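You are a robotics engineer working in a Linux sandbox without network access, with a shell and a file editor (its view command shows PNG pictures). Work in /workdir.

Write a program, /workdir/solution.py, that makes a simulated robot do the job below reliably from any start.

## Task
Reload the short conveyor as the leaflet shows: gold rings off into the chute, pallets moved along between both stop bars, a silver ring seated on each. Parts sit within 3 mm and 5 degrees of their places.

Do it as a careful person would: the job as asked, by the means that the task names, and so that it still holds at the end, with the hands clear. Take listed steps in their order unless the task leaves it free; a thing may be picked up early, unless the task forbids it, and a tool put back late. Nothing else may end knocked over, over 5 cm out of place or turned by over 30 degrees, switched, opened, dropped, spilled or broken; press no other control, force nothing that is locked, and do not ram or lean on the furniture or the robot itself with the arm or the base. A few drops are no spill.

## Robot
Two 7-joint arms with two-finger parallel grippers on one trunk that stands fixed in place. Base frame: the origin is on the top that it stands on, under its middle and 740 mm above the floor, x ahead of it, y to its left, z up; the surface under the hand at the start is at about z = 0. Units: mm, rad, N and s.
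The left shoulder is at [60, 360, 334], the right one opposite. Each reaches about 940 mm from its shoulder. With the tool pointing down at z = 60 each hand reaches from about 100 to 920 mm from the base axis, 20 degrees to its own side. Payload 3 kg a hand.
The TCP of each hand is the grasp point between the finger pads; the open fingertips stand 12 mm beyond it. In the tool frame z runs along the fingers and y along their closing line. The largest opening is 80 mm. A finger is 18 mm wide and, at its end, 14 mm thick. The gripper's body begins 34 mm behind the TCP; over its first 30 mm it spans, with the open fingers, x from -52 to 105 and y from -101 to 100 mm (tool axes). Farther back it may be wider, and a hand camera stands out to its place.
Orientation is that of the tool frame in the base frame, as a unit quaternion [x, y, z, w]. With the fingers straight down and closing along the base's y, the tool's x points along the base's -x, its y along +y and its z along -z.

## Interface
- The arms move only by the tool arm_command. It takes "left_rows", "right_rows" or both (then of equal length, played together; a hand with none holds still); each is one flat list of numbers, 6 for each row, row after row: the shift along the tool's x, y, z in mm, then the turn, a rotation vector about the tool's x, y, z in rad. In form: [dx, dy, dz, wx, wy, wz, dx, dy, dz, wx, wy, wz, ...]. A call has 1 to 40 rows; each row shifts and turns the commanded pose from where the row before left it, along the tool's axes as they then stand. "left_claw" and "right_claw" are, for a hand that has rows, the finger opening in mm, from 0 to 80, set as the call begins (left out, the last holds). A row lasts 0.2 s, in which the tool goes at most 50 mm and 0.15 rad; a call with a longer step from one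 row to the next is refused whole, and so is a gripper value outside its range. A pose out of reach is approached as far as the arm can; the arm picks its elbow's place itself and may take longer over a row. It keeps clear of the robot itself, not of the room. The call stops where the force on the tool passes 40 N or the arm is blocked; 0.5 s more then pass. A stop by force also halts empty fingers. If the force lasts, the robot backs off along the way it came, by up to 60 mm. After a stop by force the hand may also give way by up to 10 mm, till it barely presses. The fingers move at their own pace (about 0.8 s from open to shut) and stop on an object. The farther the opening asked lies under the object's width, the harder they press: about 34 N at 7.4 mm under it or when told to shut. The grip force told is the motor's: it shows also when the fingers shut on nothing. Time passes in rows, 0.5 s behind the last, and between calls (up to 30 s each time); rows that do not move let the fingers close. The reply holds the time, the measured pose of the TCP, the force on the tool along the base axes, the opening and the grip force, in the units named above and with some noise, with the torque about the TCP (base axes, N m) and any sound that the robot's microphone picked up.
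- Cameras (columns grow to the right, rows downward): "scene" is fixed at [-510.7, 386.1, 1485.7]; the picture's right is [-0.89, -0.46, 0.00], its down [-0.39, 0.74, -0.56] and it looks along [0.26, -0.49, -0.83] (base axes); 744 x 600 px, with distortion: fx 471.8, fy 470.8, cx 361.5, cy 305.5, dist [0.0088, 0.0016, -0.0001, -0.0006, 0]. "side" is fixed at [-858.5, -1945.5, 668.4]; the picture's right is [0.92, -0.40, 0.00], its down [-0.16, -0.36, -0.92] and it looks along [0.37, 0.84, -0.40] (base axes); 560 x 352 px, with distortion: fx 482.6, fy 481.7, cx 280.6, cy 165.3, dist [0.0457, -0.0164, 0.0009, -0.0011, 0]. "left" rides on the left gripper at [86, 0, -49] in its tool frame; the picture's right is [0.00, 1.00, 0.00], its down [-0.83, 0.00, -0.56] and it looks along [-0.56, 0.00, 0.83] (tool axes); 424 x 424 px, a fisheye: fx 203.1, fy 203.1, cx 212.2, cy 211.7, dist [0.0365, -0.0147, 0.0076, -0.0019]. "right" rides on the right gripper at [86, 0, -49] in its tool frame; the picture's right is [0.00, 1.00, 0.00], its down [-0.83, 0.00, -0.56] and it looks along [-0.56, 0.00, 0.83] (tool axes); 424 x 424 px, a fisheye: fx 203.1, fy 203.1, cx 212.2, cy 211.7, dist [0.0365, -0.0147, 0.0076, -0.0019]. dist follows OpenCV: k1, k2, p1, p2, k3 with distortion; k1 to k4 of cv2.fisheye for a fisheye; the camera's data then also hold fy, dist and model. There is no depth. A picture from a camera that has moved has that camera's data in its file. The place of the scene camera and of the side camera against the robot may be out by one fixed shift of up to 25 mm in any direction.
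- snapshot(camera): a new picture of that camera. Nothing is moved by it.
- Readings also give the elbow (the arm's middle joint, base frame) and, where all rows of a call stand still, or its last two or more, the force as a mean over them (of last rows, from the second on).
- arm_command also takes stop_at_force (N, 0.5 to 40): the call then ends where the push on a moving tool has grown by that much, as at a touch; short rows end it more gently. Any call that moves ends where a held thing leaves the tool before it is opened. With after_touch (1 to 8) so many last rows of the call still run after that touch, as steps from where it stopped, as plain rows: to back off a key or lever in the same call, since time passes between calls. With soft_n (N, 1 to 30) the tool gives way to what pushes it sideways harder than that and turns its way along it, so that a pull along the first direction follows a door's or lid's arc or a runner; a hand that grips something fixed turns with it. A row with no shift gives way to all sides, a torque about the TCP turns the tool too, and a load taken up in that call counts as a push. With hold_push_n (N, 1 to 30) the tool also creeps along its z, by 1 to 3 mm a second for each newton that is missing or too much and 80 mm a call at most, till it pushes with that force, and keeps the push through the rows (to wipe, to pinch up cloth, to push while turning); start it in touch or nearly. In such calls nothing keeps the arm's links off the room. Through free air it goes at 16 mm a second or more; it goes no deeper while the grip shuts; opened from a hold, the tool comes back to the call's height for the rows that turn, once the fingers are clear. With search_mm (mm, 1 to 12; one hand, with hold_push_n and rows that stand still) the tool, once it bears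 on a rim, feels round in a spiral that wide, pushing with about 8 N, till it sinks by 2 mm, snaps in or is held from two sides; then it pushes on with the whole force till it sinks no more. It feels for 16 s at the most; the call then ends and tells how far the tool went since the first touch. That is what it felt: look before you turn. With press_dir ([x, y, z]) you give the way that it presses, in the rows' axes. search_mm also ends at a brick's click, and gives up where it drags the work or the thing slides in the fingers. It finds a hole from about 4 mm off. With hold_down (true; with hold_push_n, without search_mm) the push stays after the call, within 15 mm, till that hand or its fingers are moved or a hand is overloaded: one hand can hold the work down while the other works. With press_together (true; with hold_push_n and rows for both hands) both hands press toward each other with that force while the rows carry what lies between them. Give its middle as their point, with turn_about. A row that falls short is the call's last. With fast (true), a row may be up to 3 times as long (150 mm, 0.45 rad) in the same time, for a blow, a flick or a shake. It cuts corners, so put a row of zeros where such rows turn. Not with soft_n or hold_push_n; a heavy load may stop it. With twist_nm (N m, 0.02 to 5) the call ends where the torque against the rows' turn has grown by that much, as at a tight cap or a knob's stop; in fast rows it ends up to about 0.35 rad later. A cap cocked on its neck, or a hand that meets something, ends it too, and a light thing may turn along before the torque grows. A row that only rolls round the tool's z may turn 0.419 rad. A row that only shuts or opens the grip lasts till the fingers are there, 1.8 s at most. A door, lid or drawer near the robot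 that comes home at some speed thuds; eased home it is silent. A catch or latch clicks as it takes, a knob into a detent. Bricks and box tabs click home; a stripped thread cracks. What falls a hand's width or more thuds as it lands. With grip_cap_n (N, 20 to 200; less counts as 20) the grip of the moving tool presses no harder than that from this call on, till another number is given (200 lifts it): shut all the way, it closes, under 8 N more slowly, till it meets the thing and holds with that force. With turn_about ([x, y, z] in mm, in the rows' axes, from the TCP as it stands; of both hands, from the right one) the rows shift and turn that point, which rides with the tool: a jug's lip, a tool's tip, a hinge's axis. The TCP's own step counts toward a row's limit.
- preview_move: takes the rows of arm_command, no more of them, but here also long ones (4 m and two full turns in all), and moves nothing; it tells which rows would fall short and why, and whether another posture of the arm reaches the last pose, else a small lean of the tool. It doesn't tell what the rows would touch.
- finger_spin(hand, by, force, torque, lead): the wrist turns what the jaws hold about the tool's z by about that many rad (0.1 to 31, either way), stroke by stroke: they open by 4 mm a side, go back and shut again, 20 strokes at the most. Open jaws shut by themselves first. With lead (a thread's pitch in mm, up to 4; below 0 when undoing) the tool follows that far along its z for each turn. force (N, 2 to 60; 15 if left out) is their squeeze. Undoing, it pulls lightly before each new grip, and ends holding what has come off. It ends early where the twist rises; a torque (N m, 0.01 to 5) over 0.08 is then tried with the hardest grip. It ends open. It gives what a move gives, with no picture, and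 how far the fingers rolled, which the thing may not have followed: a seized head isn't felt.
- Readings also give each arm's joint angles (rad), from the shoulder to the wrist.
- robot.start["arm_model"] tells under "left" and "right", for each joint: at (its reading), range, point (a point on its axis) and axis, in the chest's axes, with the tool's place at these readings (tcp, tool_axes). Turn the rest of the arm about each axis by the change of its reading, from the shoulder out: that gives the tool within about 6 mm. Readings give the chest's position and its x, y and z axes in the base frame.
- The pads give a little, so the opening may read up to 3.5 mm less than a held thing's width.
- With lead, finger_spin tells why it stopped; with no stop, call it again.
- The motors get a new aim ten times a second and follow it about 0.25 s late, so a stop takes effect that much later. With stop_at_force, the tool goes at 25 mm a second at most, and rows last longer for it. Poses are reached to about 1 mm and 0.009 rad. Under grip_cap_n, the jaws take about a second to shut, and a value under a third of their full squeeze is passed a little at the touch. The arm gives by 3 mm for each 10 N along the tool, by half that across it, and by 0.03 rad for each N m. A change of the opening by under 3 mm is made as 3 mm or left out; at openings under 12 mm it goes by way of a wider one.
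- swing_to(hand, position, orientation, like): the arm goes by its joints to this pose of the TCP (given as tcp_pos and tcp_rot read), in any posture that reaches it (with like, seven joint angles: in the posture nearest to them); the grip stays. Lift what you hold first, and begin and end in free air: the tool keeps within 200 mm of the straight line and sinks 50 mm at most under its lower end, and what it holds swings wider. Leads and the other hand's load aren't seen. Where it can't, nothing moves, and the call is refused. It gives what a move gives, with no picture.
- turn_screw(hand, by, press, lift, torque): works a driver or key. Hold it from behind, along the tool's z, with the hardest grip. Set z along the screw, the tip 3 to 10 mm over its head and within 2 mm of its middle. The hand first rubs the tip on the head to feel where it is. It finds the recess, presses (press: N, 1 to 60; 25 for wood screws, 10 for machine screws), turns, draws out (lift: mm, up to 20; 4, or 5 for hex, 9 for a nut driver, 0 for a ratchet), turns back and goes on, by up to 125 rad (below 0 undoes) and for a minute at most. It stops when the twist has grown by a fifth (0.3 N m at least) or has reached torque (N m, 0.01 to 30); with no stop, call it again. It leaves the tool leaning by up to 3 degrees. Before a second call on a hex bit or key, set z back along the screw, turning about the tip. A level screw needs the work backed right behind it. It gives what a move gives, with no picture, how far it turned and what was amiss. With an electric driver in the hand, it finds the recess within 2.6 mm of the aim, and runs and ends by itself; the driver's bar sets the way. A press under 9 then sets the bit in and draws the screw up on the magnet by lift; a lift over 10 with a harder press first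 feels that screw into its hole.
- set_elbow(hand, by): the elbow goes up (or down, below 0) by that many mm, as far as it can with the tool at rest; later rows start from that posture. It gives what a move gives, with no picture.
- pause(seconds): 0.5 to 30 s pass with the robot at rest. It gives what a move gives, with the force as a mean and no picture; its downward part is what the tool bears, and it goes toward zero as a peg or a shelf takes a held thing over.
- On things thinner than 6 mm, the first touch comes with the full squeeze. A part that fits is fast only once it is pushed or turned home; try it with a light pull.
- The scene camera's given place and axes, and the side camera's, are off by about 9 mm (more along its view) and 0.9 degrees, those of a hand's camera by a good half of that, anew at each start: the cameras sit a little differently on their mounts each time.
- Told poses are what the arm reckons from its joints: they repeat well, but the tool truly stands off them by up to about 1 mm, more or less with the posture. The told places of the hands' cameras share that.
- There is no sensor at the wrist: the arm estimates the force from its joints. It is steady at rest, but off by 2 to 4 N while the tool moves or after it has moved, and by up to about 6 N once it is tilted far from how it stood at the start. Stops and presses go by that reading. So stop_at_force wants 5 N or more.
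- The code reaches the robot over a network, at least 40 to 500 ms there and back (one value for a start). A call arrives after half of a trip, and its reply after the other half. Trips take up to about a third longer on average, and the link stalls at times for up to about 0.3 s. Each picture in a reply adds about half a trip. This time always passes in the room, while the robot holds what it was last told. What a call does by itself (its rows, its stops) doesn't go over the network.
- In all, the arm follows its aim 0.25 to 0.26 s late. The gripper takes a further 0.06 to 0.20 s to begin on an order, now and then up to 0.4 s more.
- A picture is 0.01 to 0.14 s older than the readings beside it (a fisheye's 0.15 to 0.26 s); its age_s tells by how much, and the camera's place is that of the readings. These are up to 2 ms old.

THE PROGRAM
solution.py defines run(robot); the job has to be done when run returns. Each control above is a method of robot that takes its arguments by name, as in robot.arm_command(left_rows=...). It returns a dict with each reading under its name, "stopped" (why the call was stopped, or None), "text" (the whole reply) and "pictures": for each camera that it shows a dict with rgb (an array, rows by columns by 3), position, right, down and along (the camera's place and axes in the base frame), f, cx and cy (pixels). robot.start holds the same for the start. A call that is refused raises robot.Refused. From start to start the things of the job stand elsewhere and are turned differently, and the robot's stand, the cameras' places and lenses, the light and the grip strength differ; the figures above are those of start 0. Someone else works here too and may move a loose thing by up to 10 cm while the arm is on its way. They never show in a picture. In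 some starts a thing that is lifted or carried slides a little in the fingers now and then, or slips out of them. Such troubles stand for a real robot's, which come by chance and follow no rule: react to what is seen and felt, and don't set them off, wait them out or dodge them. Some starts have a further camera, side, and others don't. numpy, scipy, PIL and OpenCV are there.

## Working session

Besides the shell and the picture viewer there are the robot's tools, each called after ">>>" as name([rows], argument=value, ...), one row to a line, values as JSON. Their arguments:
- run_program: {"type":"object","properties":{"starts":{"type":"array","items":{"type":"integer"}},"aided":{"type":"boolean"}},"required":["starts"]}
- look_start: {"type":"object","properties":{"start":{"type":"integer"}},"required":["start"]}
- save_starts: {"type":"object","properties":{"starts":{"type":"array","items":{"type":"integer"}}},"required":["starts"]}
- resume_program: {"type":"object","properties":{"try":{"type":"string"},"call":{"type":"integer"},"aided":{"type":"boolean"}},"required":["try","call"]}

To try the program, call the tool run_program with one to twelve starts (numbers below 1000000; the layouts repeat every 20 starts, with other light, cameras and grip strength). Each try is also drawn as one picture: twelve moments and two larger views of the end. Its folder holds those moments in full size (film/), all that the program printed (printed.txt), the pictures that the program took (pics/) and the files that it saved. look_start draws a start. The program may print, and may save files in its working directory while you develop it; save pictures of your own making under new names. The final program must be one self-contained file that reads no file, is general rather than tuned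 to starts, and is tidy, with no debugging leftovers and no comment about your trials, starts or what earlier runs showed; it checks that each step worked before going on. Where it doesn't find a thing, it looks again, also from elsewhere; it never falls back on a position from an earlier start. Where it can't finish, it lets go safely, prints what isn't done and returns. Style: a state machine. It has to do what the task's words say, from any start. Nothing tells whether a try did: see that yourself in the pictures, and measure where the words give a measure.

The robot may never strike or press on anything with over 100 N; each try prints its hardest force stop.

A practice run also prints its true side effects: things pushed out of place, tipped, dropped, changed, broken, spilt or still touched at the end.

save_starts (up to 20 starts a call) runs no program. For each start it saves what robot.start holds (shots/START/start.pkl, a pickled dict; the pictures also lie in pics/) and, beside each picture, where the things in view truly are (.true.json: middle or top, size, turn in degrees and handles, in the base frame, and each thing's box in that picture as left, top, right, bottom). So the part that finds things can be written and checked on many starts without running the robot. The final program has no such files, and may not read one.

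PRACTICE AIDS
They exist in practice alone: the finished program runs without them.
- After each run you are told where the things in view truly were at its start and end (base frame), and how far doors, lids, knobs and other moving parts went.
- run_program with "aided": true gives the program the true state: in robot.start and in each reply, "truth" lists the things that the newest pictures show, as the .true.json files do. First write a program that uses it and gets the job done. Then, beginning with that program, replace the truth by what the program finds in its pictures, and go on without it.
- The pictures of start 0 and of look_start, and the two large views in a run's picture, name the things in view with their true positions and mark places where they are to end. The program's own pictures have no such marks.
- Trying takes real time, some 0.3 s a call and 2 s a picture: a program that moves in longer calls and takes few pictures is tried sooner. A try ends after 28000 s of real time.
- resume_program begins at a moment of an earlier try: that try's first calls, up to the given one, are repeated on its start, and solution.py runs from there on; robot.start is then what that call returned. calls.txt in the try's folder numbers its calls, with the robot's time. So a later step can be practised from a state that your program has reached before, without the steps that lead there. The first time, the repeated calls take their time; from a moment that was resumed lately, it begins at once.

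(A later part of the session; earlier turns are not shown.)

```bash
cd /workdir; cat src/b_vision2.py; cat dbg.py
```

```text
# ---------------------------------------------------------------------------
# Finding the conveyor and calibrating a camera on it
# ---------------------------------------------------------------------------
HOLES = np.array([[x, y, HOLE_Z] for y in HOLE_Y.values() for x in (PIN_X, -PIN_X)])


def dark_spots(view, centre, half, step=1.0):
    """Round dark spots of a pin hole's size on an evenly bright ground, best first."""
    places = grid(centre, half, step)
    light = cv2.GaussianBlur(view.sample("light", places), None, 1.2 / step)
    collar = (np.abs(radii(9, step) - 8.5) < step / 2 + 0.1).astype(np.uint8)
    low, high = cv2.erode(light, collar), cv2.dilate(light, collar)
    score = (low - light - (high - low) / 2) * view.sees(places)
    return [places[index] for index in peaks(score, 0.3, int(10 / step))]


def hole_pixel(view, guess):
    """Where in the picture the hole near `guess` lies, or None."""
    spots = dark_spots(view, guess, 16, 0.5)
    if not spots:
        return None
    centre, radius = spots[0], radii(9, 0.25)
    for _ in range(2):
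        places = grid(centre, 9, 0.25)
        if not view.sees(places).all():
            return None
        grey = view.sample("grey", places)
        ground, depth = np.median(grey[(radius > 7) & (radius < 9)]), grey[radius < 2].mean()
        weight = np.clip(2 * (ground - grey) / max(ground - depth, 1.0) - 0.5, 1e-6, 1) * (radius < 7)
        centre = np.average(places, axis=(0, 1), weights=weight[..., None] * np.ones(3))
    return view.project(centre)


def find_conveyor(views):
    """The conveyor's frame from its four pin holes, or None."""
    spots = np.array([spot for view in views
                      for spot in dark_spots(view, view.camera.at_height(HOLE_Z).pos, 360)[:40]])
    best, least = None, 9.0
    for one in spots:
        for other in spots:
            gap = one - other
            if abs(np.linalg.norm(gap) - (HOLES[0, 1] - HOLES[2, 1])) > 30 or gap[1] < 2 * abs(gap[0]):
                continue
            rot = yawed(np.degrees(np.arctan2(-gap[0], gap[1])))
            across = rot @ (HOLES[1] - HOLES[0])
            miss = max(np.linalg.norm(spots - hole - across, axis=1).min() for hole in (one, other))
            if miss < least:
                best, least = Pose((one + other - rot @ (HOLES[0] + HOLES[2])) / 2, rot), miss
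    return best


def calibrate(views, belt, slack):
    """Fit the camera's mounting error and the conveyor's frame to the holes in `views`.

    `slack` tells how far `belt` may be off (x, y, z in mm, heading in degrees).
    Returns (mount, belt), or None where the pictures do not settle them.
    """
    def frame(x):
        return Pose(belt.pos + x[6:9], yawed(x[9]) @ belt.rot)

    def misses(x):
        for view in views:
            view.remount(x[:6])
        holes = frame(x).apply(HOLES)
        return np.concatenate([view.project(holes[k]) - pixel for view, k, pixel in sightings])

    x, spread = np.zeros(10), np.r_[[5.0] * 3, [0.007] * 3, slack]
    for _ in range(3):
        sightings = [(view, k, hole_pixel(view, hole)) for view in views
                     for k, hole in enumerate(frame(x).apply(HOLES))]
        sightings = [s for s in sightings if s[2] is not None]
        if len(sightings) < 10:
            return None
        x = least_squares(lambda x: np.r_[misses(x) / 0.3, x / spread], x, x_scale=spread, loss="soft_l1").x
        typical = np.median(np.abs(misses(x)))
    return (x[:6], frame(x)) if typical < 0.4 else None


# ---------------------------------------------------------------------------
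# Finding the parts
# ---------------------------------------------------------------------------
RING_LEVELS = (24, 48, 72, 92, 109, 122)    # heights at which pictures are searched for rings
STANDING_LEVELS = (31, 84)      # likewise for the middles of rings that stand on their edges
EDGE_STEP = 1.5


@dataclass
class Part:
    kind: str               # "gold", "silver", "red", "yellow" or "pallet"
    pose: Pose              # of the face that lies on top
    roll: int = 0           # in degrees: 90 for a part on its side, 180 for a part that is upside down

    @property
    def is_ring(self):
        return self.kind in RINGS

    @property
    def stands(self):
        """Whether it is a ring on its edge; the frame is then in its middle."""
        return self.is_ring and self.roll == 90

    @property
    def outline(self):
        if self.is_ring:
            return {0: RINGS[self.kind], 90: RING_ON_EDGE, 180: RING_BACK}[self.roll]
        return PALLET if self.kind == "pallet" else bar_outline(self.kind, self.roll == 90)

    @property
    def width(self):
        """Of what the fingers take."""
        if self.kind in HOLE_Y:
            return BAR_HEIGHT if self.roll == 90 else BAR_WIDTH
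        return RING_WIDTH if self.is_ring else PEG_WIDTH

    @property
    def height(self):
        """From its top face down to its lowest point."""
        return RING_HEIGHT if self.is_ring else self.outline.depth + (0 if self.roll else PIN_LENGTH)

    def at(self, pose):
        return Part(self.kind, pose, self.roll)

    def fitted(self, views, shift, slope=0.01):
        """The part as pictures show it within about `shift` mm and `slope` degrees, and the agreement."""
        if self.is_ring and not self.stands:
            slack, reaches = (shift, shift, 3 * shift, slope, slope, 0.01), (4, 3, 2, 1.5, 1.5)
        else:
            rise = 1.5 if self.kind == "pallet" else 3 * shift
            slack, reaches = (shift, shift, rise, 0.01, slope, shift), (shift + 1, 0.7 * shift + 1, 3, 2, 1.5)
        pose, agreement = fit(views, self.outline, self.pose, slack, reaches)
        return self.at(pose), agreement

    def refitted(self, views, slides=()):
        """The part as new pictures show it close to its last pose or to one of the slides from there, or None."""
        guesses = [self.pose] + [self.pose.shifted(slide) for slide in slides]
        part, agreement = best_of(self.at(guess).fitted(views, 3) for guess in guesses)
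        return part if agreement > 0.4 else None


def best_of(fits):
    return max(fits, key=lambda result: result[1])


def ring_likeness(view, places, step):
    """Correlation of the picture with a level ring's face, at each place."""
    radius = radii(27, step)
    inside = ((radius > 12.4) & (radius < 27.6)).astype(np.float32)
    inside /= inside.sum()
    face = np.clip(np.abs(radius - 20.25) - 3.75, -1, 1)
    face -= np.sum(face * inside)
    kernel = (face * inside / np.sqrt(np.sum(face ** 2 * inside))).astype(np.float32)
    light = view.sample("light", places)
    light -= light.mean()
    variance = cv2.filter2D(light ** 2, -1, inside) - cv2.filter2D(light, -1, inside) ** 2
    return cv2.filter2D(light, -1, kernel) / np.sqrt(np.maximum(variance, 0) + 0.1 ** 2) * view.sees(places)


def ring_colour(view, place, face_radii):
    face = (place + circles(face_radii, 24)[0])[None]
    golden = np.percentile(view.sample("yellow", face) / (view.sample("grey", face) + 5), 70) > 0.35
    return "gold" if golden else "silver"


def ring_at(view, place):
    """A level ring at `place`, of the colour that the picture shows there."""
    return Part(ring_colour(view, place, (14, 18, 22, 26)), Pose(place))


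def distinct(view, matches):
    """Of matches that begin with a score and a place, the best along each line of sight."""
    kept = []
    for match in sorted(matches, key=lambda match: -match[0]):
        sight = unit(match[1] - view.camera.pos)
        if all(np.linalg.norm(np.cross(other[1] - view.camera.pos, sight)) > 20 for other in kept):
            kept.append(match)
    return kept


def find_rings(view, centre, half):
    """The level rings, face up, that a picture shows within `half` of `centre`."""
    step, matches = 1.5, []
    for z in RING_LEVELS:
        places = grid(np.r_[centre[:2], z], half + 30, step)
        score = ring_likeness(view, places, step)
        matches += [(score[index], places[index]) for index in peaks(score, 0.4, 15)]
    fits = [ring_at(view, place).fitted([view], 5) for _, place in distinct(view, matches)]
    return [ring for ring, agreement in fits if agreement > 0.6]


def edge_kernel(weight, normal):
    """A pattern of edges for `edge_matches`, from their weights and the headings of their normals."""
    return np.float32([np.cos(2 * normal), np.sin(2 * normal)] * weight / weight.sum())


def edge_matches(view, channel, half, levels, kernels):
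    """Places at these heights where a picture's edges run like one of the patterns: (score, place, pattern)."""
    matches = []
    for z in levels:
        places = grid(view.camera.at_height(z).pos, half + 30, EDGE_STEP)
        gx, gy = np.gradient(cv2.GaussianBlur(view.sample(channel, places), None, 0.7))
        edges = np.float32([gx ** 2 - gy ** 2, 2 * gx * gy] / (gx ** 2 + gy ** 2 + 0.04 ** 2) * view.sees(places))
        scores = np.array([sum(cv2.filter2D(e, -1, k) for e, k in zip(edges, kernel)) for kernel in kernels])
        score, pattern = scores.max(axis=0), scores.argmax(axis=0)
        matches += [(score[index], places[index], pattern[index]) for index in peaks(score, 0.5, 15)]
    return distinct(view, matches)


def spot_rings(view, half):
    """Roughly where a picture shows level or leaning rings, by the ellipses of their bores and rims."""
    x, y, _ = np.moveaxis(grid(np.zeros(3), 33, EDGE_STEP), -1, 0)
    kernels = []
    for tilt, heading in [(0, 0), *product((27, 40), range(0, 180, 30))]:
        axis, squash = np.exp(1j * np.radians(heading)), np.cos(np.radians(tilt))
        spot = (x + 1j * y) / axis
        weight = sum(np.exp(-((np.hypot(spot.real / squash, spot.imag) - r) / 1.3) ** 2 / 2) / r for r in RING_EDGES)
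        kernels.append(edge_kernel(weight, np.angle((spot.real / squash ** 2 + 1j * spot.imag) * axis)))
    return [ring_at(view, place) for _, place, _ in edge_matches(view, "light", half, RING_LEVELS, kernels)]


def spot_standing_rings(view, kind, belt, half):
    """Roughly where a picture shows rings of one colour that stand on their edges, as oblongs."""
    kernels, headings = [], range(0, 180, 15)
    for heading in headings:
        x, y, _ = np.moveaxis(np.abs(grid(np.zeros(3), 33, EDGE_STEP) @ yawed(heading)), -1, 0)
        ends = 2 * np.exp(-((x - RING_WIDTH / 2) / 1.5) ** 2 / 2) * (y < 8)
        flanks = np.exp(-((y - 12) / 1.5) ** 2 / 2) * (x < 25)
        kernels.append(edge_kernel(ends + flanks, np.radians(heading + 90 * (x < 25))))
    fits = [Part(kind, Pose(place, yawed(headings[pattern])), 90).fitted([view], 5)
            for _, place, pattern in edge_matches(view, "warmth", half, STANDING_LEVELS, kernels)
            if ring_colour(view, place, (3, 6, 9)) == kind and abs(belt.local(place)[0]) > SLATS_X]
    return [ring for ring, agreement in fits if agreement > 0.4]


def is_plain(view, ring):
    """Whether the face of a ring that lies on top has no groove."""
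    steps = np.arange(14.0, 26.5, 0.5)
    profile = view.sample("light", ring.pose.apply(circles(steps, 36)[0]).reshape(len(steps), 36, 3)).mean(axis=1)
    return np.std(profile - np.polyval(np.polyfit(steps, profile, 1), steps)) < 0.05


def spot_bars(view, colour, centre, half):
    """Roughly where a picture shows stop bars of one colour."""
    places = grid(np.r_[centre[:2], 50.0], half + BAR_LENGTH / 2, 1.0)
    share = {name: cv2.GaussianBlur(view.sample(name, places) / (view.sample("grey", places) + 10), None, 1)
             for name in ("red", "yellow")}
    is_red = share["red"] > np.maximum(0.5, share["yellow"])
    mask = is_red if colour == "red" else (share["yellow"] > 0.6) & ~is_red
    mask = cv2.morphologyEx((mask & view.sees(places)).astype(np.uint8), cv2.MORPH_OPEN, np.ones((5, 5), np.uint8))
    count, labels = cv2.connectedComponents(mask)
    bars = []
    for label in range(1, count):
        patch = places[labels == label]
        if len(patch) < 800:
            continue
        axis = np.linalg.eigh(np.cov(patch[:, :2].T))[1][:, 1]
        frame = Pose(patch.mean(axis=0), yawed(wrap(np.degrees(np.arctan2(axis[1], axis[0])), 180)))
        low, high = np.percentile(frame.local(patch), (0.5, 99.5), axis=0)
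        length, width, _ = high - low
        if length > 2 * width and width > 11:
            z = view.camera.pos[2] + (frame.pos - view.camera.pos)[2] * BAR_LENGTH / (length + 2)
            bars.append(Part(colour, Pose(view.behind(frame.apply((low + high) / 2), np.clip(z, 16, 110)), frame.rot)))
    return bars


def shows_pins(view, bar):
    """Whether the pins of a bar stand up from the face that lies on top."""
    patches = bar.pose.apply([grid([x, 0, 0], 1.5, 1).reshape(-1, 3) for x in (0, PIN_X, -PIN_X)])
    middle, *ends = np.mean(view.sample(bar.kind, patches) / (view.sample("grey", patches) + 10), axis=1)
    return min(ends) < 0.4 * middle


def pin_side(view, bar):
    """Which way along its y (1 or -1) the pins of a bar point that lies on an even ground."""
    def ribbing(side):
        patches = [bar.pose.apply(grid([x, side * (BAR_HEIGHT + PIN_LENGTH) / 2, -BAR_WIDTH / 2], 7, 0.5)[:, 8:-8])
                   for x in (PIN_X, -PIN_X)]
        return sum(view.sample("light", patch).mean(axis=1).std() for patch in patches)

    return max((1, -1), key=ribbing)


def find_bars(view, colour, centre, half, least=0.6):
    """The level, upright stop bars of one colour that a picture shows."""
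    fits = [bar.fitted([view], 7) for bar in spot_bars(view, colour, centre, half)]
    return [bar for bar, agreement in fits if agreement > least and not shows_pins(view, bar)]


def find_pallets(view, belt):
    """The pallets that a picture shows on the conveyor, in the order of their y."""
    track = np.arange(-345.0, 346.0, 2.0)
    contrast = []
    for y in track:
        points, outward = PALLET.placed(belt @ Pose([0, y, PLATE_Z]), view)
        inner, outer = view.sample("light", np.stack([points - 5 * outward, points + 5 * outward]))
        seen = view.sees(points)
        contrast.append(np.percentile((outer - inner)[seen], 40) if seen.mean() > 0.5 else 0.0)
    pallets = []
    for index in find_peaks(np.r_[0, gaussian_filter1d(contrast, 1.5), 0], height=0.3, distance=45)[0]:
        guess = belt @ Pose([0, track[index - 1], PLATE_Z])
        pose, agreement = fit([view], PALLET, guess, (3, 5, 1.5, 0.01, 0.01, 3), (6, 4, 2, 1.5))
        if agreement > 0.45:
            pallets.append(Part("pallet", pose.at_height(guess.pos[2])))
    return pallets


def find_parts(view, kind, belt, half):
    """The level, upright parts of one kind that a picture shows within `half` of the place under the camera."""
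    if kind == "pallet":
        return find_pallets(view, belt)
    if kind in HOLE_Y:
        return find_bars(view, kind, view.camera.pos, half)
    return [ring for ring in find_rings(view, view.camera.pos, half) if ring.kind == kind]


def spot_parts(view, kind, belt, half):
    """Likewise, but in any attitude and only roughly placed."""
    if kind in HOLE_Y:
        return spot_bars(view, kind, view.camera.pos, half)
    pallets = find_pallets(view, belt)
    if kind == "pallet":
        return pallets
    rings = find_rings(view, view.camera.pos, half)
    known = [ring.pose.pos for ring in rings] + [pallet.pose.at_height(BOSS_Z).pos for pallet in pallets]
    rings += [ring for ring in spot_rings(view, half)
              if all(np.linalg.norm(view.behind(ring.pose.pos, place[2]) - place) > 15 for place in known)]
    return [ring for ring in rings if ring.kind == kind]


def resolve(views, rough):
    """The attitude and place of a spotted ring or bar from several pictures, or None."""
    def best(roll):
        if rough.is_ring:
            slopes = [np.eye(3)] + [yawed(heading) @ pitched(30) @ yawed(-heading) for heading in range(0, 360, 60)]
        else:
            slopes = [rough.pose.rot @ pitched(slope) for slope in (0, -25, 25)]
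        guesses = [Pose(views[0].behind(rough.pose.pos, z), rot) for z in range(18, 125, 12) for rot in slopes]
        return best_of(Part(rough.kind, guess, roll).fitted(views, 9, 20) for guess in guesses)

    if rough.stands:
        part, agreement = rough.fitted(views, 5)
        return part if agreement > 0.5 else None
    if rough.is_ring:
        part, agreement = best(180)
        if agreement < 0.5 or not is_plain(views[0], part):
            part, agreement = best(0)
    else:
        part, agreement = best_of((best(0), best(90)))
        if not part.roll and shows_pins(views[0], part):
            part.roll = 180
    if part.pose.tilt < (6 if part.is_ring else 3):
        part, agreement = part.at(Pose(part.pose.pos, yawed(part.pose.yaw))).fitted(views, 3)
    return part if agreement > 0.4 else None


def nearest(parts, place, within):
    """The part nearest to a place as seen from above, if it lies within that distance."""
    distances = [np.linalg.norm((part.pose.pos - place)[:2]) for part in parts]
    return parts[int(np.argmin(distances))] if parts and min(distances) < within else None




# ---- development logging (not part of the final program) ----
import pickle as _pickle
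_print=print
def print(*a):
    with open('log.txt','a') as f: _print(*a,file=f)
    if not str(a[0]).startswith(('[','   ')): _print(*a)
np.set_printoptions(linewidth=200, precision=1, suppress=True)
_n=[0]; _truth=[None]; _job=[None]
_look=Arm.look
def _look2(self):
    self.readings.update(self.robot.pause(seconds=0.5))
    r=self.robot.snapshot(camera=self.side); picture=r["pictures"][self.side]
    _truth[0]=r.get('truth'); _n[0]+=1
    j=_job[0]
    _pickle.dump(dict(pic=picture,tool=(self.tool.pos,self.tool.rot),opening=self.opening,mount=self.mount,truth=_truth[0],
        belt=self.belt and (self.belt.pos,self.belt.rot),state=_st[0],step=j.index),open(f'look_{_n[0]:03d}_{self.side}_{_st[0]}.pkl','wb'))
    return View(picture,self.tool,self.opening,self.mount)
Arm.look=_look2
_st=['']
def _err(kind,pose):
    T=[t for t in (_truth[0] or []) if kind in t['name']]
    if not T: return ''
    t=min(T,key=lambda t:np.linalg.norm(np.array(t['centre'])-pose.pos))
    top=np.array(t['centre'])+[0,0,{'pallet':3,'gold':11,'silver':11}.get(kind,18)]
    return f'ERR {pose.pos-top} tt {t["tilt"]}'
def _wrap(name):
    f=getattr(Reload,name)
    def g(self):
        _job[0]=self; _st[0]=name; i=self.index; t0=self.arm.readings['time']
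        try: r=f(self)
        except Exception as e:
            print(f'[{t0:.0f}] {name} {i} EXC {type(e).__name__} {e} tool {self.arm.tool.pos} w {self.arm.opening} look {_n[0]}'); raise
        x=''
        if name=='calibrate' and r is State.FIND_CHUTE: x=' '.join(f'{a.side} {a.mount[:3]} {a.belt.pos} {a.belt.yaw:.2f}' for a in self.arms.values())
        if name=='find_chute' and self.chute: x=f'{self.chute.apply(CHUTE_TOP)-CHUTE_TOP} {self.chute.yaw:.2f}'
        if name in('find','grasp','turn_up','flip') and self.part is not None: x=f'{self.part.kind} {self.arm.belt.local(self.part.pose.pos)} tilt {self.part.pose.tilt:.0f} yaw {self.part.pose.yaw:.0f} roll {self.part.roll} {_err(self.part.kind,self.part.pose)}'
        if name=='grasp': x+=f' tcp-top {self.arm.tool.pos-self.part.pose.pos} w {self.arm.opening}'
        if name=='check' and _last[0] is not None: x=f'miss {self.goal.local(_last[0].pose.pos)} tilt {_last[0].pose.tilt:.1f} {_err(_last[0].kind,_last[0].pose)}'
        print(f'[{t0:.0f}] {name} {i} -> {r.name} L{_n[0]} {x}')
        return r
    setattr(Reload,name,g)
for _s in State:
    if _s is not State.END: _wrap(_s.name.lower())
_last=[None]; _nearest=nearest
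def nearest(parts,place,within):
    _last[0]=_nearest(parts,place,within); return _last[0]
_held=Reload.held_part
def _held2(self,view):
    old=view.tool@self.in_hand; p=_held(self,view)
    print(f'      held moved {p.pos-old.pos} tilt {p.tilt:.1f} over goal {p.pos-self.goal.pos} {_err(self.part.kind,p)} w {self.arm.opening}'); return p
Reload.held_part=_held2
_feel=Arm.feel
def _feel2(self,goal,force,*a):
    r=_feel(self,goal,force,*a)
    if self.readings['stopped'] or r>1.5: print(f'      feel {force} left {self.tool.pos-goal.pos} F {self.readings[self.side+"_force"]} {"stop" if self.readings["stopped"] else ""}')
    return r
Arm.feel=_feel2
_press=Arm.press
def _press2(self,rows,**o):
    a=self.tool.pos; _press(self,rows,**o); print(f'      press {o} moved {self.tool.pos-a} F {self.readings[self.side+"_force"]}')
Arm.press=_press2
_reaches=Arm.reaches
def _reaches2(self,*p):
    r=_reaches(self,*p)
    if not r: print('      unreachable',self.side,p[-1].pos,round(wrap(p[-1].yaw+180,360)))
    return r
Arm.reaches=_reaches2
_call=Arm.call
def _call2(self,control,**a):
    _call(self,control,**a)
    s=self.readings.get('stopped')
    if s and control=='arm_command': print(f'      STOPPED t={self.readings["time"]} {s} | {[k for k in a if "rows" not in k]} rows {len(a[self.side+"_rows"])//6} w {self.opening}')
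Arm.call=_call2
```

```bash
cd /workdir; cat src/c_arm.py; ls runs/032_start414 runs/032_start414/pics | head -80; cat u0.py w1.py w2.py
```

```text
# ---------------------------------------------------------------------------
# Arms
# ---------------------------------------------------------------------------
LEAN = 28.0             # degrees; with this lean the hand camera looks almost straight down
CAMERA = np.array([86.0, 0.0, -49.0])
CRUISE_Z = 135.0        # from this height on, an empty hand clears everything on the conveyor
FREE, CAREFUL, SLOW, GENTLE = 40.0, 15.0, 4.0, 2.0      # mm a row


class Slipped(Exception):
    """The held part has left the fingers."""


class Blocked(Exception):
    """A move did not get where it should."""


def hand(pos, yaw=0.0, lean=LEAN):
    """Tool pose with the fingers down and leaning toward -x, then turned by `yaw`."""
    return Pose(pos, yawed(yaw) @ pitched(lean) @ np.diag([-1.0, 1.0, -1.0]))


def hand_at_depth(depth, offset=0.0, lean=LEAN):
    """Tool pose in a part's frame, with the fingertips' lowest corner `depth` under its top."""
    drop = 12 * np.cos(np.radians(lean)) + 9 * abs(np.sin(np.radians(lean)))
    return hand([offset, 0, drop - depth], 0, lean)


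def hand_viewing(place, distance, yaw=0.0, lean=LEAN):
    """Tool pose from which the camera has `place` in the middle of its picture."""
    sight = unit(np.array([-0.56, 0.0, 0.83]))
    tool = hand(place, yaw, lean)
    return Pose(tool.apply(-distance * sight - CAMERA), tool.rot)


class Arm:
    def __init__(self, robot, side, readings):
        self.robot, self.side, self.readings = robot, side, readings
        self.shoulder = np.array([60.0, 360.0 if side == "left" else -360.0, 334.0])
        self.parking = hand([400, self.shoulder[1] * 7 / 6, 230])
        self.easy_posture = list(readings[side + "_joint angles"])
        self.mount = np.zeros(6)
        self.belt = None            # the conveyor's frame as this arm measures it
        self.drift = np.zeros(3)    # how far beside their aim its parts are seen to come to lie

    @property
    def tool(self):
        return Pose(self.readings[self.side + "_tcp_pos"],
                    Rotation.from_quat(self.readings[self.side + "_tcp_rot"]).as_matrix())

    @property
    def opening(self):
        return self.readings[self.side + "_grip_width"]

    def call(self, control, **arguments):
        try:
            self.readings.update(getattr(self.robot, control)(**arguments))
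        except self.robot.Refused as refusal:
            raise Blocked(str(refusal)) from refusal

    def command(self, rows, opening=None, **options):
        """Play rows; returns why they were stopped, or None."""
        options[self.side + "_rows"] = np.ravel(rows).tolist()
        if opening is not None:
            options[self.side + "_claw"] = float(opening)
        self.call("arm_command", **options)
        stopped = self.readings["stopped"]
        if stopped and "left the tool" in stopped:
            raise Slipped
        return stopped

    def rows_to(self, goal, pace, start=None):
        start = start or self.tool
        shift = goal.pos - start.pos
        swing = Rotation.from_matrix(start.rot.T @ goal.rot).as_rotvec()
        count = int(max(np.linalg.norm(shift) / pace, np.linalg.norm(swing) / 0.12)) + 1
        return [np.r_[shift @ start.rot @ turn(swing * k / count), swing] / count for k in range(count)]

    def move(self, goal, pace=FREE, opening=None):
        """Go straight to `goal` through free air."""
        rows = self.rows_to(goal, pace)
        for first in range(0, len(rows), 40):
            stopped = self.command(rows[first:first + 40], opening)
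            if stopped:
                raise Blocked(stopped)
        if np.linalg.norm(self.tool.pos - goal.pos) > 10:
            raise Blocked("the pose is out of reach")

    def settle(self, goal):
        """Take out what is left of the way to `goal` after a move."""
        for _ in range(3):
            if np.linalg.norm(self.tool.pos - goal.pos) < 0.5:
                return
            self.move(goal, CAREFUL)

    def feel(self, goal, force, pace=SLOW):
        """Go slowly toward `goal` until the tool meets something; returns the way that is left."""
        distance = np.linalg.norm(goal.pos - self.tool.pos)
        self.command(self.rows_to(goal, max(pace, distance / 39)), stop_at_force=force)
        return np.linalg.norm(goal.pos - self.tool.pos)

    def eases_to(self, goal, force=12):
        """Whether the tool gets to `goal` by feel; a first stop may be no more than a brush."""
        return self.feel(goal, force) < 4 or self.feel(goal, force) < 4

    def press(self, rows, **options):
        """Play rows while pressing straight down with a light force."""
        self.command(rows, hold_push_n=10, press_dir=(-UP @ self.tool.rot).tolist(), **options)

    def grip(self, opening):
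        self.command(np.zeros((2, 6)), opening)

    def rise(self, z=CRUISE_Z):
        if self.tool.pos[2] < z - 3:
            self.move(self.tool.at_height(z), CAREFUL)

    def travel(self, goal, opening=None):
        """Go to a pose at or above the cruising height."""
        self.rise()
        self.move(goal, FREE, opening)

    def park(self):
        """Take the empty hand out of the way; out of a twisted posture the arm goes by its joints."""
        with suppress(Blocked):
            self.rise(self.parking.pos[2])
        if self.reaches(self.parking):
            self.move(self.parking, opening=80)
        else:
            self.call("swing_to", hand=self.side, position=self.parking.pos.tolist(), like=self.easy_posture,
                      orientation=Rotation.from_matrix(self.parking.rot).as_quat().tolist())

    def heading_to(self, place):
        """Of the way from the shoulder to a place, in degrees."""
        x, y, _ = place - self.shoulder
        return np.degrees(np.arctan2(y, x))

    def reaches(self, *poses):
        """Whether the arm can go straight through these poses."""
        starts = (self.tool, *poses)
        rows = [row for start, goal in zip(starts, poses) for row in self.rows_to(goal, 50, start)]
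        try:
            reply = self.robot.preview_move(**{self.side + "_rows": np.ravel(rows).tolist()})
        except self.robot.Refused:
            return False
        return "every row is in reach" in reply["text"]

    def look(self):
        self.call("pause", seconds=0.5)
        picture = self.robot.snapshot(camera=self.side)["pictures"][self.side]
        return View(picture, self.tool, self.opening, self.mount)

    def look_at(self, place, yaw=0.0, distance=140.0):
        """Take a picture of `place` from above, with the empty hand wide open."""
        goal = hand_viewing(place, distance, yaw)
        self.travel(goal.at_height(max(goal.pos[2], CRUISE_Z)), opening=80)
        return self.look()


# ---------------------------------------------------------------------------
# Room for the hand
# ---------------------------------------------------------------------------
HAND_BODY = [   # points round its underside, in the tool frame: slab, box, camera, wrist
    *[(x, y, z) for x, z in ((0, -33), (-11, -33), (11, -33), (-21, -33), (21, -33), (-30, -65), (30, -65))
      for y in range(-105, 106, 10)],
    *[(x, y, z) for x, z in ((-32, -44), (-43, -44), (-54, -44), (-54, -82)) for y in (-22, -7, 7, 22)],
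    *product(range(60, 125, 12), range(-24, 25, 12), (-42,)),
    *product((-45, 45), (-45, 0, 45), (-105,))]


@dataclass
class Block:
    """Something that stands up to `top`: a box of half sizes `half`, or a disc of that radius."""
    top: Pose
    half: tuple

    def covers(self, points, margin=1.5):
        offset = np.abs(self.top.local(points)[:, :2])
        if len(self.half) == 1:
            return np.linalg.norm(offset, axis=1) < self.half[0] + margin
        return np.all(offset < np.add(self.half, margin), axis=1)


def fixed_blocks(belt):
    """The table, the conveyor with its chute and bar holder, and the leaflet's side of the table."""
    x, y, z = CHUTE_TOP + 1.5 * UP
    boxes = [((0, 0, 0), (2000, 2000)), ((0, 0, DECK_Z), (70, 396)), ((160, 30, 18), (64, 52)),
             ((x, y, z), np.add(CHUTE_HALF, 2)), ((x, y + CHUTE_HALF[1], z + 5), (36, 2))]
    boxes += [((440 + height / 2.2, 0, height + 30), (200, 260)) for height in range(0, 270, 30)]
    return [Block(belt @ Pose(top), tuple(half)) for top, half in boxes]


def part_blocks(part):
    level = Pose(part.pose.pos, yawed(part.pose.yaw))
    if part.is_ring:
        return [Block(level.raised(RING_WIDTH / 2 * np.sin(np.radians(part.pose.tilt))), (RING_WIDTH / 2,))]
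    if part.kind == "pallet":
        return [Block(level.raised(1), (52, 26)), Block(level.raised(1), (26, 52)), Block(level.raised(1), (55,)),
                Block(level.raised(BOSS_Z - PLATE_Z), (26,)), Block(level.raised(PEG_Z - PLATE_Z), (PEG_WIDTH / 2,))]
    return [Block(Pose(part.pose.apply([x, 0, 0]), level.rot), (BAR_LENGTH / 8, part.width / 2))
            for x in np.array([-3, -1, 1, 3]) * BAR_LENGTH / 8]


def finger_blocks(tool, opening):
    """Stand-ins for whatever the fingertips have met."""
    tips = [tool.apply([0, side * (opening / 2 + 7), 14]) for side in (-1, 1)]
    return [Block(Pose(tip), (8,)) for tip in tips]


def is_clear(part, way, blocks):
    """Whether a part can be slid along `way` without running into something."""
    half = (RING_WIDTH / 2.5,) * 2 if part.is_ring else (BAR_LENGTH / 2 - 2, part.width / 2 - 2)
    points = part.pose.apply([(x, y, 0) for x in np.linspace(-half[0], half[0], 9) for y in (-half[1], half[1])])
    foot = points[:, 2].min() - part.height
    return not any(np.any(block.covers(points + share * way, 0) & ~block.covers(points, 0))
                   for block in blocks if block.top.pos[2] > foot + 5 for share in (0.5, 1))


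def lack_of_room(tool, narrow, wide, blocks):
    """How much higher the hand must be to clear `blocks` at all openings from `narrow` to `wide`."""
    tips = [(x, side * y, 12) for x in (-9, 0, 9) for side in (-1, 1)
            for y in np.linspace(narrow / 2, wide / 2 + 14, 8)]
    knuckles = [(x, side * (wide / 2 + y), z) for x in (-9, 9) for side in (-1, 1) for y, z in ((17, 0), (26, -20))]
    points = tool.apply(tips + knuckles + HAND_BODY)
    return max(np.max(block.top.pos[2] + 0.5 - points[block.covers(points), 2], initial=0.0) for block in blocks)


runs/032_start414:
calls.txt
film
film.png
log.txt
look_001_right_survey.pkl
look_002_right_calibrate.pkl
look_003_right_calibrate.pkl
look_004_right_calibrate.pkl
look_005_right_calibrate.pkl
look_006_right_calibrate.pkl
look_007_right_calibrate.pkl
look_008_right_calibrate.pkl
look_009_left_calibrate.pkl
look_010_left_calibrate.pkl
look_011_left_calibrate.pkl
look_012_left_calibrate.pkl
look_013_left_calibrate.pkl
look_014_left_calibrate.pkl
look_015_left_find_chute.pkl
look_016_left_check.pkl
look_017_left_find.pkl
look_018_left_find.pkl
look_019_left_find.pkl
look_020_left_find.pkl
look_021_left_grasp.pkl
look_022_left_seat.pkl
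look_023_left_check.pkl
look_024_left_check.pkl
look_025_left_find.pkl
look_026_left_find.pkl
look_027_left_find.pkl
look_028_left_find.pkl
look_029_left_grasp.pkl
look_030_left_seat.pkl
look_031_left_check.pkl
look_032_left_find.pkl
look_033_left_find.pkl
look_034_left_find.pkl
look_035_left_find.pkl
look_036_left_grasp.pkl
look_037_left_check.pkl
look_038_left_check.pkl
look_039_left_find.pkl
look_040_left_find.pkl
look_041_left_find.pkl
look_042_left_find.pkl
look_043_left_grasp.pkl
look_044_left_seat.pkl
look_045_left_check.pkl
look_046_left_find.pkl
look_047_left_find.pkl
look_048_left_find.pkl
look_049_left_find.pkl
look_050_left_grasp.pkl
look_051_left_check.pkl
look_052_left_check.pkl
look_053_left_check.pkl
look_054_left_check.pkl
pics
printed.txt
solution.py

runs/032_start414/pics:
000_left.json
000_left.png
000_right.json
000_right.png
000_scene.json
000_scene.png
000_side.json
000_side.png
009_right.json
009_right.png
014_right.json
014_right.png
019_right.json
019_right.png
024_right.json
024_right.png
import pickle,glob,sys,time
exec(''.join(open(f).read() for f in sorted(glob.glob('/workdir/src/*.py'))))
from tl import save,tile,up
np.set_printoptions(linewidth=220,precision=1,suppress=True)
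def ld(f):
    d=pickle.load(open(f,'rb')); v=View(d['pic'],Pose(*d['tool']),d['opening'],d['mount'])
    v.truth=d['truth'] or []; v.belt=Pose(*d['belt']) if d['belt'] else None; v.f=f; v.state=d['state']; v.step=d['step']; return v
def look(run,n): return ld(glob.glob(f'/workdir/runs/{run}/look_{int(n):03d}_*.pkl')[0])
def true(v,name): return [t for t in v.truth if name in t['name']]
def stats(tag,E):
    E=np.array(E); print(f'{tag:22s} n={len(E)} mean',E.mean(0).round(2),'sd',E.std(0).round(2),'min',E.min(0),'max',E.max(0))
def draw(v,parts,k=1.5):
    im=up(v.picture['rgb'],k)
    for p in parts:
        pts,_=p.outline.placed(p.pose,v)
        for q in (v.project(pts)+.5)*k-.5: cv2.circle(im,(int(round(q[0])),int(round(q[1]))),0,(0,255,255),-1)
    return np.ascontiguousarray(im[::-1,::-1])
exec(open('u0.py').read())
np.set_printoptions(precision=2)
rows=[]
for run in sorted(glob.glob('runs/02[67]_*')):
    V=[ld(f) for f in sorted(glob.glob(run+'/look_*_right_*.pkl'))]
    for i,v in enumerate(V):
        if v.state=='carry' and v.step>=9 and V[i+1].state=='seat' and V[i+2].state=='check':
            k=v.step-9; belt=v.belt; place=belt.apply([0,PALLET_Y[k],0])
            pal=lambda w:nearest(find_pallets(w,belt),place,30)
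            c0=[w for w in V[:i] if w.state=='check' and w.step==v.step][-1]
            P0,Pc,Ph,P1=[pal(w) for w in (c0,v,V[i+1],V[i+2])]
            h=V[i+1]
            g=Part('silver',Pose(np.r_[Pc.pose.pos[:2],BOSS_Z+RING_HEIGHT+HOVER]))
            Rh=g.refitted([h],[-4*UP,-8*UP])
            R1=nearest(find_rings(V[i+2],place,40),place,20)
            f=lambda p:(p.pose.pos-P0.pose.pos)[:2] if p else np.array([np.nan]*2)
            row=np.r_[f(Pc),f(Ph),f(Rh),(h.tool.pos-P0.pose.pos)[1],f(P1),f(R1),belt.local(P0.pose.pos)[:2]-(0,PALLET_Y[k])]
            rows.append(row); print(run[5:],k,'Pc',f(Pc),'Ph',f(Ph),'Rh',f(Rh),'ty %.2f'%row[6],'P1',f(P1),'R1',f(R1),'P0',row[-2:])
np.save('v/w1.npy',rows)
exec(open('u0.py').read())
np.set_printoptions(precision=2)
rows=[]
for run in sorted(glob.glob('runs/02[6789]_*')):
    V=[ld(f) for f in sorted(glob.glob(run+'/look_*_left_*.pkl'))]
    for i,v in enumerate(V):
        if v.state=='seat' and v.step<3 and V[i+1].state=='check':
            k=v.step; belt=v.belt; place=belt.apply([125,CHUTE_Y[k],72])
            g=Part('gold',Pose(place+HOVER*UP))
            Rh=g.refitted([v],[-4*UP,-8*UP])
            R1=nearest(find_rings(V[i+1],place,40),place,20)
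            G=[w for w in V[:i] if w.state=='grasp'][-1]
            if not(Rh and R1): continue
            # fixed-height measure: sight line through the seen centre at the height that the tool implies
            a=Rh.pose.pos-v.tool.pos; b=R1.pose.pos-v.tool.pos
            c=v.behind(Rh.pose.pos,v.tool.pos[2]-1.7)-v.tool.pos
            rows.append(np.r_[a,b[:2],c[:2],k,int(run[5:8])*1000+int(run[14:]),G.tool.pos[0]-belt.pos[0]>100])
r=np.array(rows); np.save('v/w2.npy',r)
r=r[np.abs(r[:,2]+1)<4]
print(len(r)); print(r.mean(0)); print(r.std(0))
for a,b,n in ((0,3,'x'),(1,4,'y'),(5,3,'cx'),(6,4,'cy'),(2,4,'z-y')):
    p=np.polyfit(r[:,a],r[:,b],1); print(n,np.corrcoef(r[:,a],r[:,b])[0,1],p,np.std(r[:,b]-np.polyval(p,r[:,a])))
for k in range(3):
    q=r[(r[:,7]==k)&(r[:,9]==0)]; print(k,len(q),q.mean(0)[:7],q.std(0)[:7])
q=r[r[:,9]==1]; print(len(q),q.mean(0)[:7],q.std(0)[:7])
```

```bash
cd /workdir; cat runs/032_start414/printed.txt | head -60; ls runs/032_start414/pics | tail -20; ls runs/032_start414/film; ls shots
```

```text
The conveyor is reloaded.
252_left.json
252_left.png
256_left.json
256_left.png
259_left.json
259_left.png
263_left.json
263_left.png
268_left.json
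268_left.png
273_left.json
273_left.png
282_left.json
282_left.png
285_left.json
285_left.png
288_left.json
288_left.png
292_left.json
292_left.png
00_0s.png
01_17s.png
02_39s.png
03_57s.png
04_82s.png
05_99s.png
06_125s.png
07_148s.png
08_185s.png
09_219s.png
10_273s.png
11_311s.png
0
1
10
11
12
13
14
15
16
17
18
19
2
3
4
5
6
7
8
9
```

```bash
cd /workdir; ls runs | tr '\n' ' '; echo; grep -l "check.*ERR" runs/*/log.txt | tr '\n' ' '; echo; ls shots/14 shots/14/pics; cat shots/14/pics/*scene.true.json | head -80
```

```text
002_start1 003_start1 004_start1 005_start2 006_start1 007_start0 007_start16 007_start19 007_start2 007_start3 007_start4 007_start5 007_start6 007_start7 007_start9 008_start3 009_start3 009_start6 010_start0 010_start1 010_start2 010_start4 010_start5 010_start9 011_start3 011_start6 012_start1 012_start10 012_start12 012_start3 012_start6 012_start7 013_start0 013_start4 013_start5 013_start9 014_start1 014_start10 014_start3 014_start7 015_start3 016_start10 016_start7 017_start10 017_start12 017_start2 017_start6 018_start11 018_start13 018_start14 018_start8 019_start11 020_start11 021_start0 022_start0 023_start26 023_start33 023_start34 023_start8 024_start8 025_start13 026_start101 026_start102 026_start107 026_start110 026_start115 026_start117 026_start118 026_start119 027_start200 027_start203 027_start204 027_start205 027_start206 027_start208 027_start209 027_start211 027_start212 027_start213 027_start214 027_start216 028_start107 028_start204 028_start208 028_start212 028_start301 028_start302 029_start110 029_start204 029_start307 029_start310 029_start315 029_start317 029_start318 029_start319 030_start400 030_start403 030_start405 030_start406 030_start409 030_start411 030_start413 030_start414 031_start110 031_start310 031_start414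 031_start501 031_start502 031_start508 031_start512 031_start516 032_start110 032_start414 
runs/010_start0/log.txt runs/010_start1/log.txt runs/010_start2/log.txt runs/010_start4/log.txt runs/010_start5/log.txt runs/010_start9/log.txt runs/013_start0/log.txt runs/013_start4/log.txt runs/013_start5/log.txt runs/013_start9/log.txt runs/014_start1/log.txt runs/014_start3/log.txt runs/016_start7/log.txt runs/017_start12/log.txt runs/017_start2/log.txt runs/017_start6/log.txt runs/018_start11/log.txt runs/018_start14/log.txt runs/018_start8/log.txt runs/020_start11/log.txt runs/023_start26/log.txt runs/023_start33/log.txt runs/023_start34/log.txt runs/023_start8/log.txt runs/024_start8/log.txt runs/025_start13/log.txt 
shots/14:
pics
start.pkl

shots/14/pics:
000_left.json
000_left.png
000_left.true.json
000_right.json
000_right.png
000_right.true.json
000_scene.json
000_scene.png
000_scene.true.json
000_side.json
000_side.png
000_side.true.json
{"time_s": 0.0, "things": [{"name": "gold hub ring", "centre": [258.0, 75.0, 98.0], "size": [58.0, 57.0, 22.0], "yaw": 180.0, "tilt": 0, "foot_top_z": [87.0, 109.0], "box": [120, 351, 141, 368]}, {"name": "small pallet", "centre": [258.0, 75.0, 71.0], "size": [104.0, 104.0, 57.0], "yaw": -90.0, "tilt": 0, "foot_top_z": [42.0, 99.0], "box": [114, 352, 152, 379]}, {"name": "silver hub ring", "centre": [424.0, -120.0, 15.0], "size": [58.0, 57.0, 22.0], "yaw": 179.0, "tilt": 0, "foot_top_z": [4.0, 26.0], "box": [156, 320, 173, 334]}, {"name": "gold hub ring", "centre": [258.0, 185.0, 98.0], "size": [58.0, 57.0, 22.0], "yaw": 180.0, "tilt": 0, "foot_top_z": [87.0, 109.0], "box": [85, 369, 108, 388]}, {"name": "small pallet", "centre": [258.0, 185.0, 71.0], "size": [104.0, 104.0, 57.0], "yaw": -90.0, "tilt": 0, "foot_top_z": [42.0, 99.0],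 "box": [80, 370, 121, 399]}, {"name": "silver hub ring", "centre": [422.0, -210.0, 15.0], "size": [58.0, 57.0, 22.0], "yaw": 179.0, "tilt": 0, "foot_top_z": [4.0, 26.0], "box": [187, 309, 193, 320]}, {"name": "gold hub ring", "centre": [258.0, 295.0, 98.0], "size": [58.0, 57.0, 22.0], "yaw": 180.0, "tilt": 0, "foot_top_z": [87.0, 109.0], "box": [53, 396, 73, 408]}, {"name": "small pallet", "centre": [258.0, 295.0, 71.0], "size": [104.0, 104.0, 57.0], "yaw": -90.0, "tilt": 0, "foot_top_z": [42.0, 99.0], "box": [62, 391, 86, 415]}, {"name": "silver hub ring", "centre": [420.0, -300.0, 15.0], "size": [58.0, 57.0, 22.0], "yaw": 179.0, "tilt": 0, "foot_top_z": [4.0, 26.0], "box": [197, 298, 213, 311]}, {"name": "red stop bar", "centre": [418.0, 18.0, 24.0], "size": [16.0, 116.0, 36.0], "yaw": -90.0, "tilt": 0, "foot_top_z": [6.0, 42.0], "box": [119, 333, 139, 351]}, {"name": "yellow stop bar", "centre": [418.0, -38.0, 24.0], "size": [16.0, 116.0, 36.0], "yaw": -90.0, "tilt": 0, "foot_top_z": [6.0, 42.0], "box": [133, 325, 153, 344]}, {"name": "conveyor leaflet", "centre": [591.0, -13.0, 133.0], "size": [420.0, 193.0, 265.0], "yaw": -90.0, "tilt": 0, "foot_top_z": [0.0, 265.0], "box": [21, 242, 174, 362]}, {"name": "blank tray", "centre": [422.0, -210.0, 6.0], "size": [280.0, 100.0, 11.0], "yaw": -91.0, "tilt": 0, "foot_top_z": [0.0, 11.0], "box": [147, 296, 220, 339]}]}
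```

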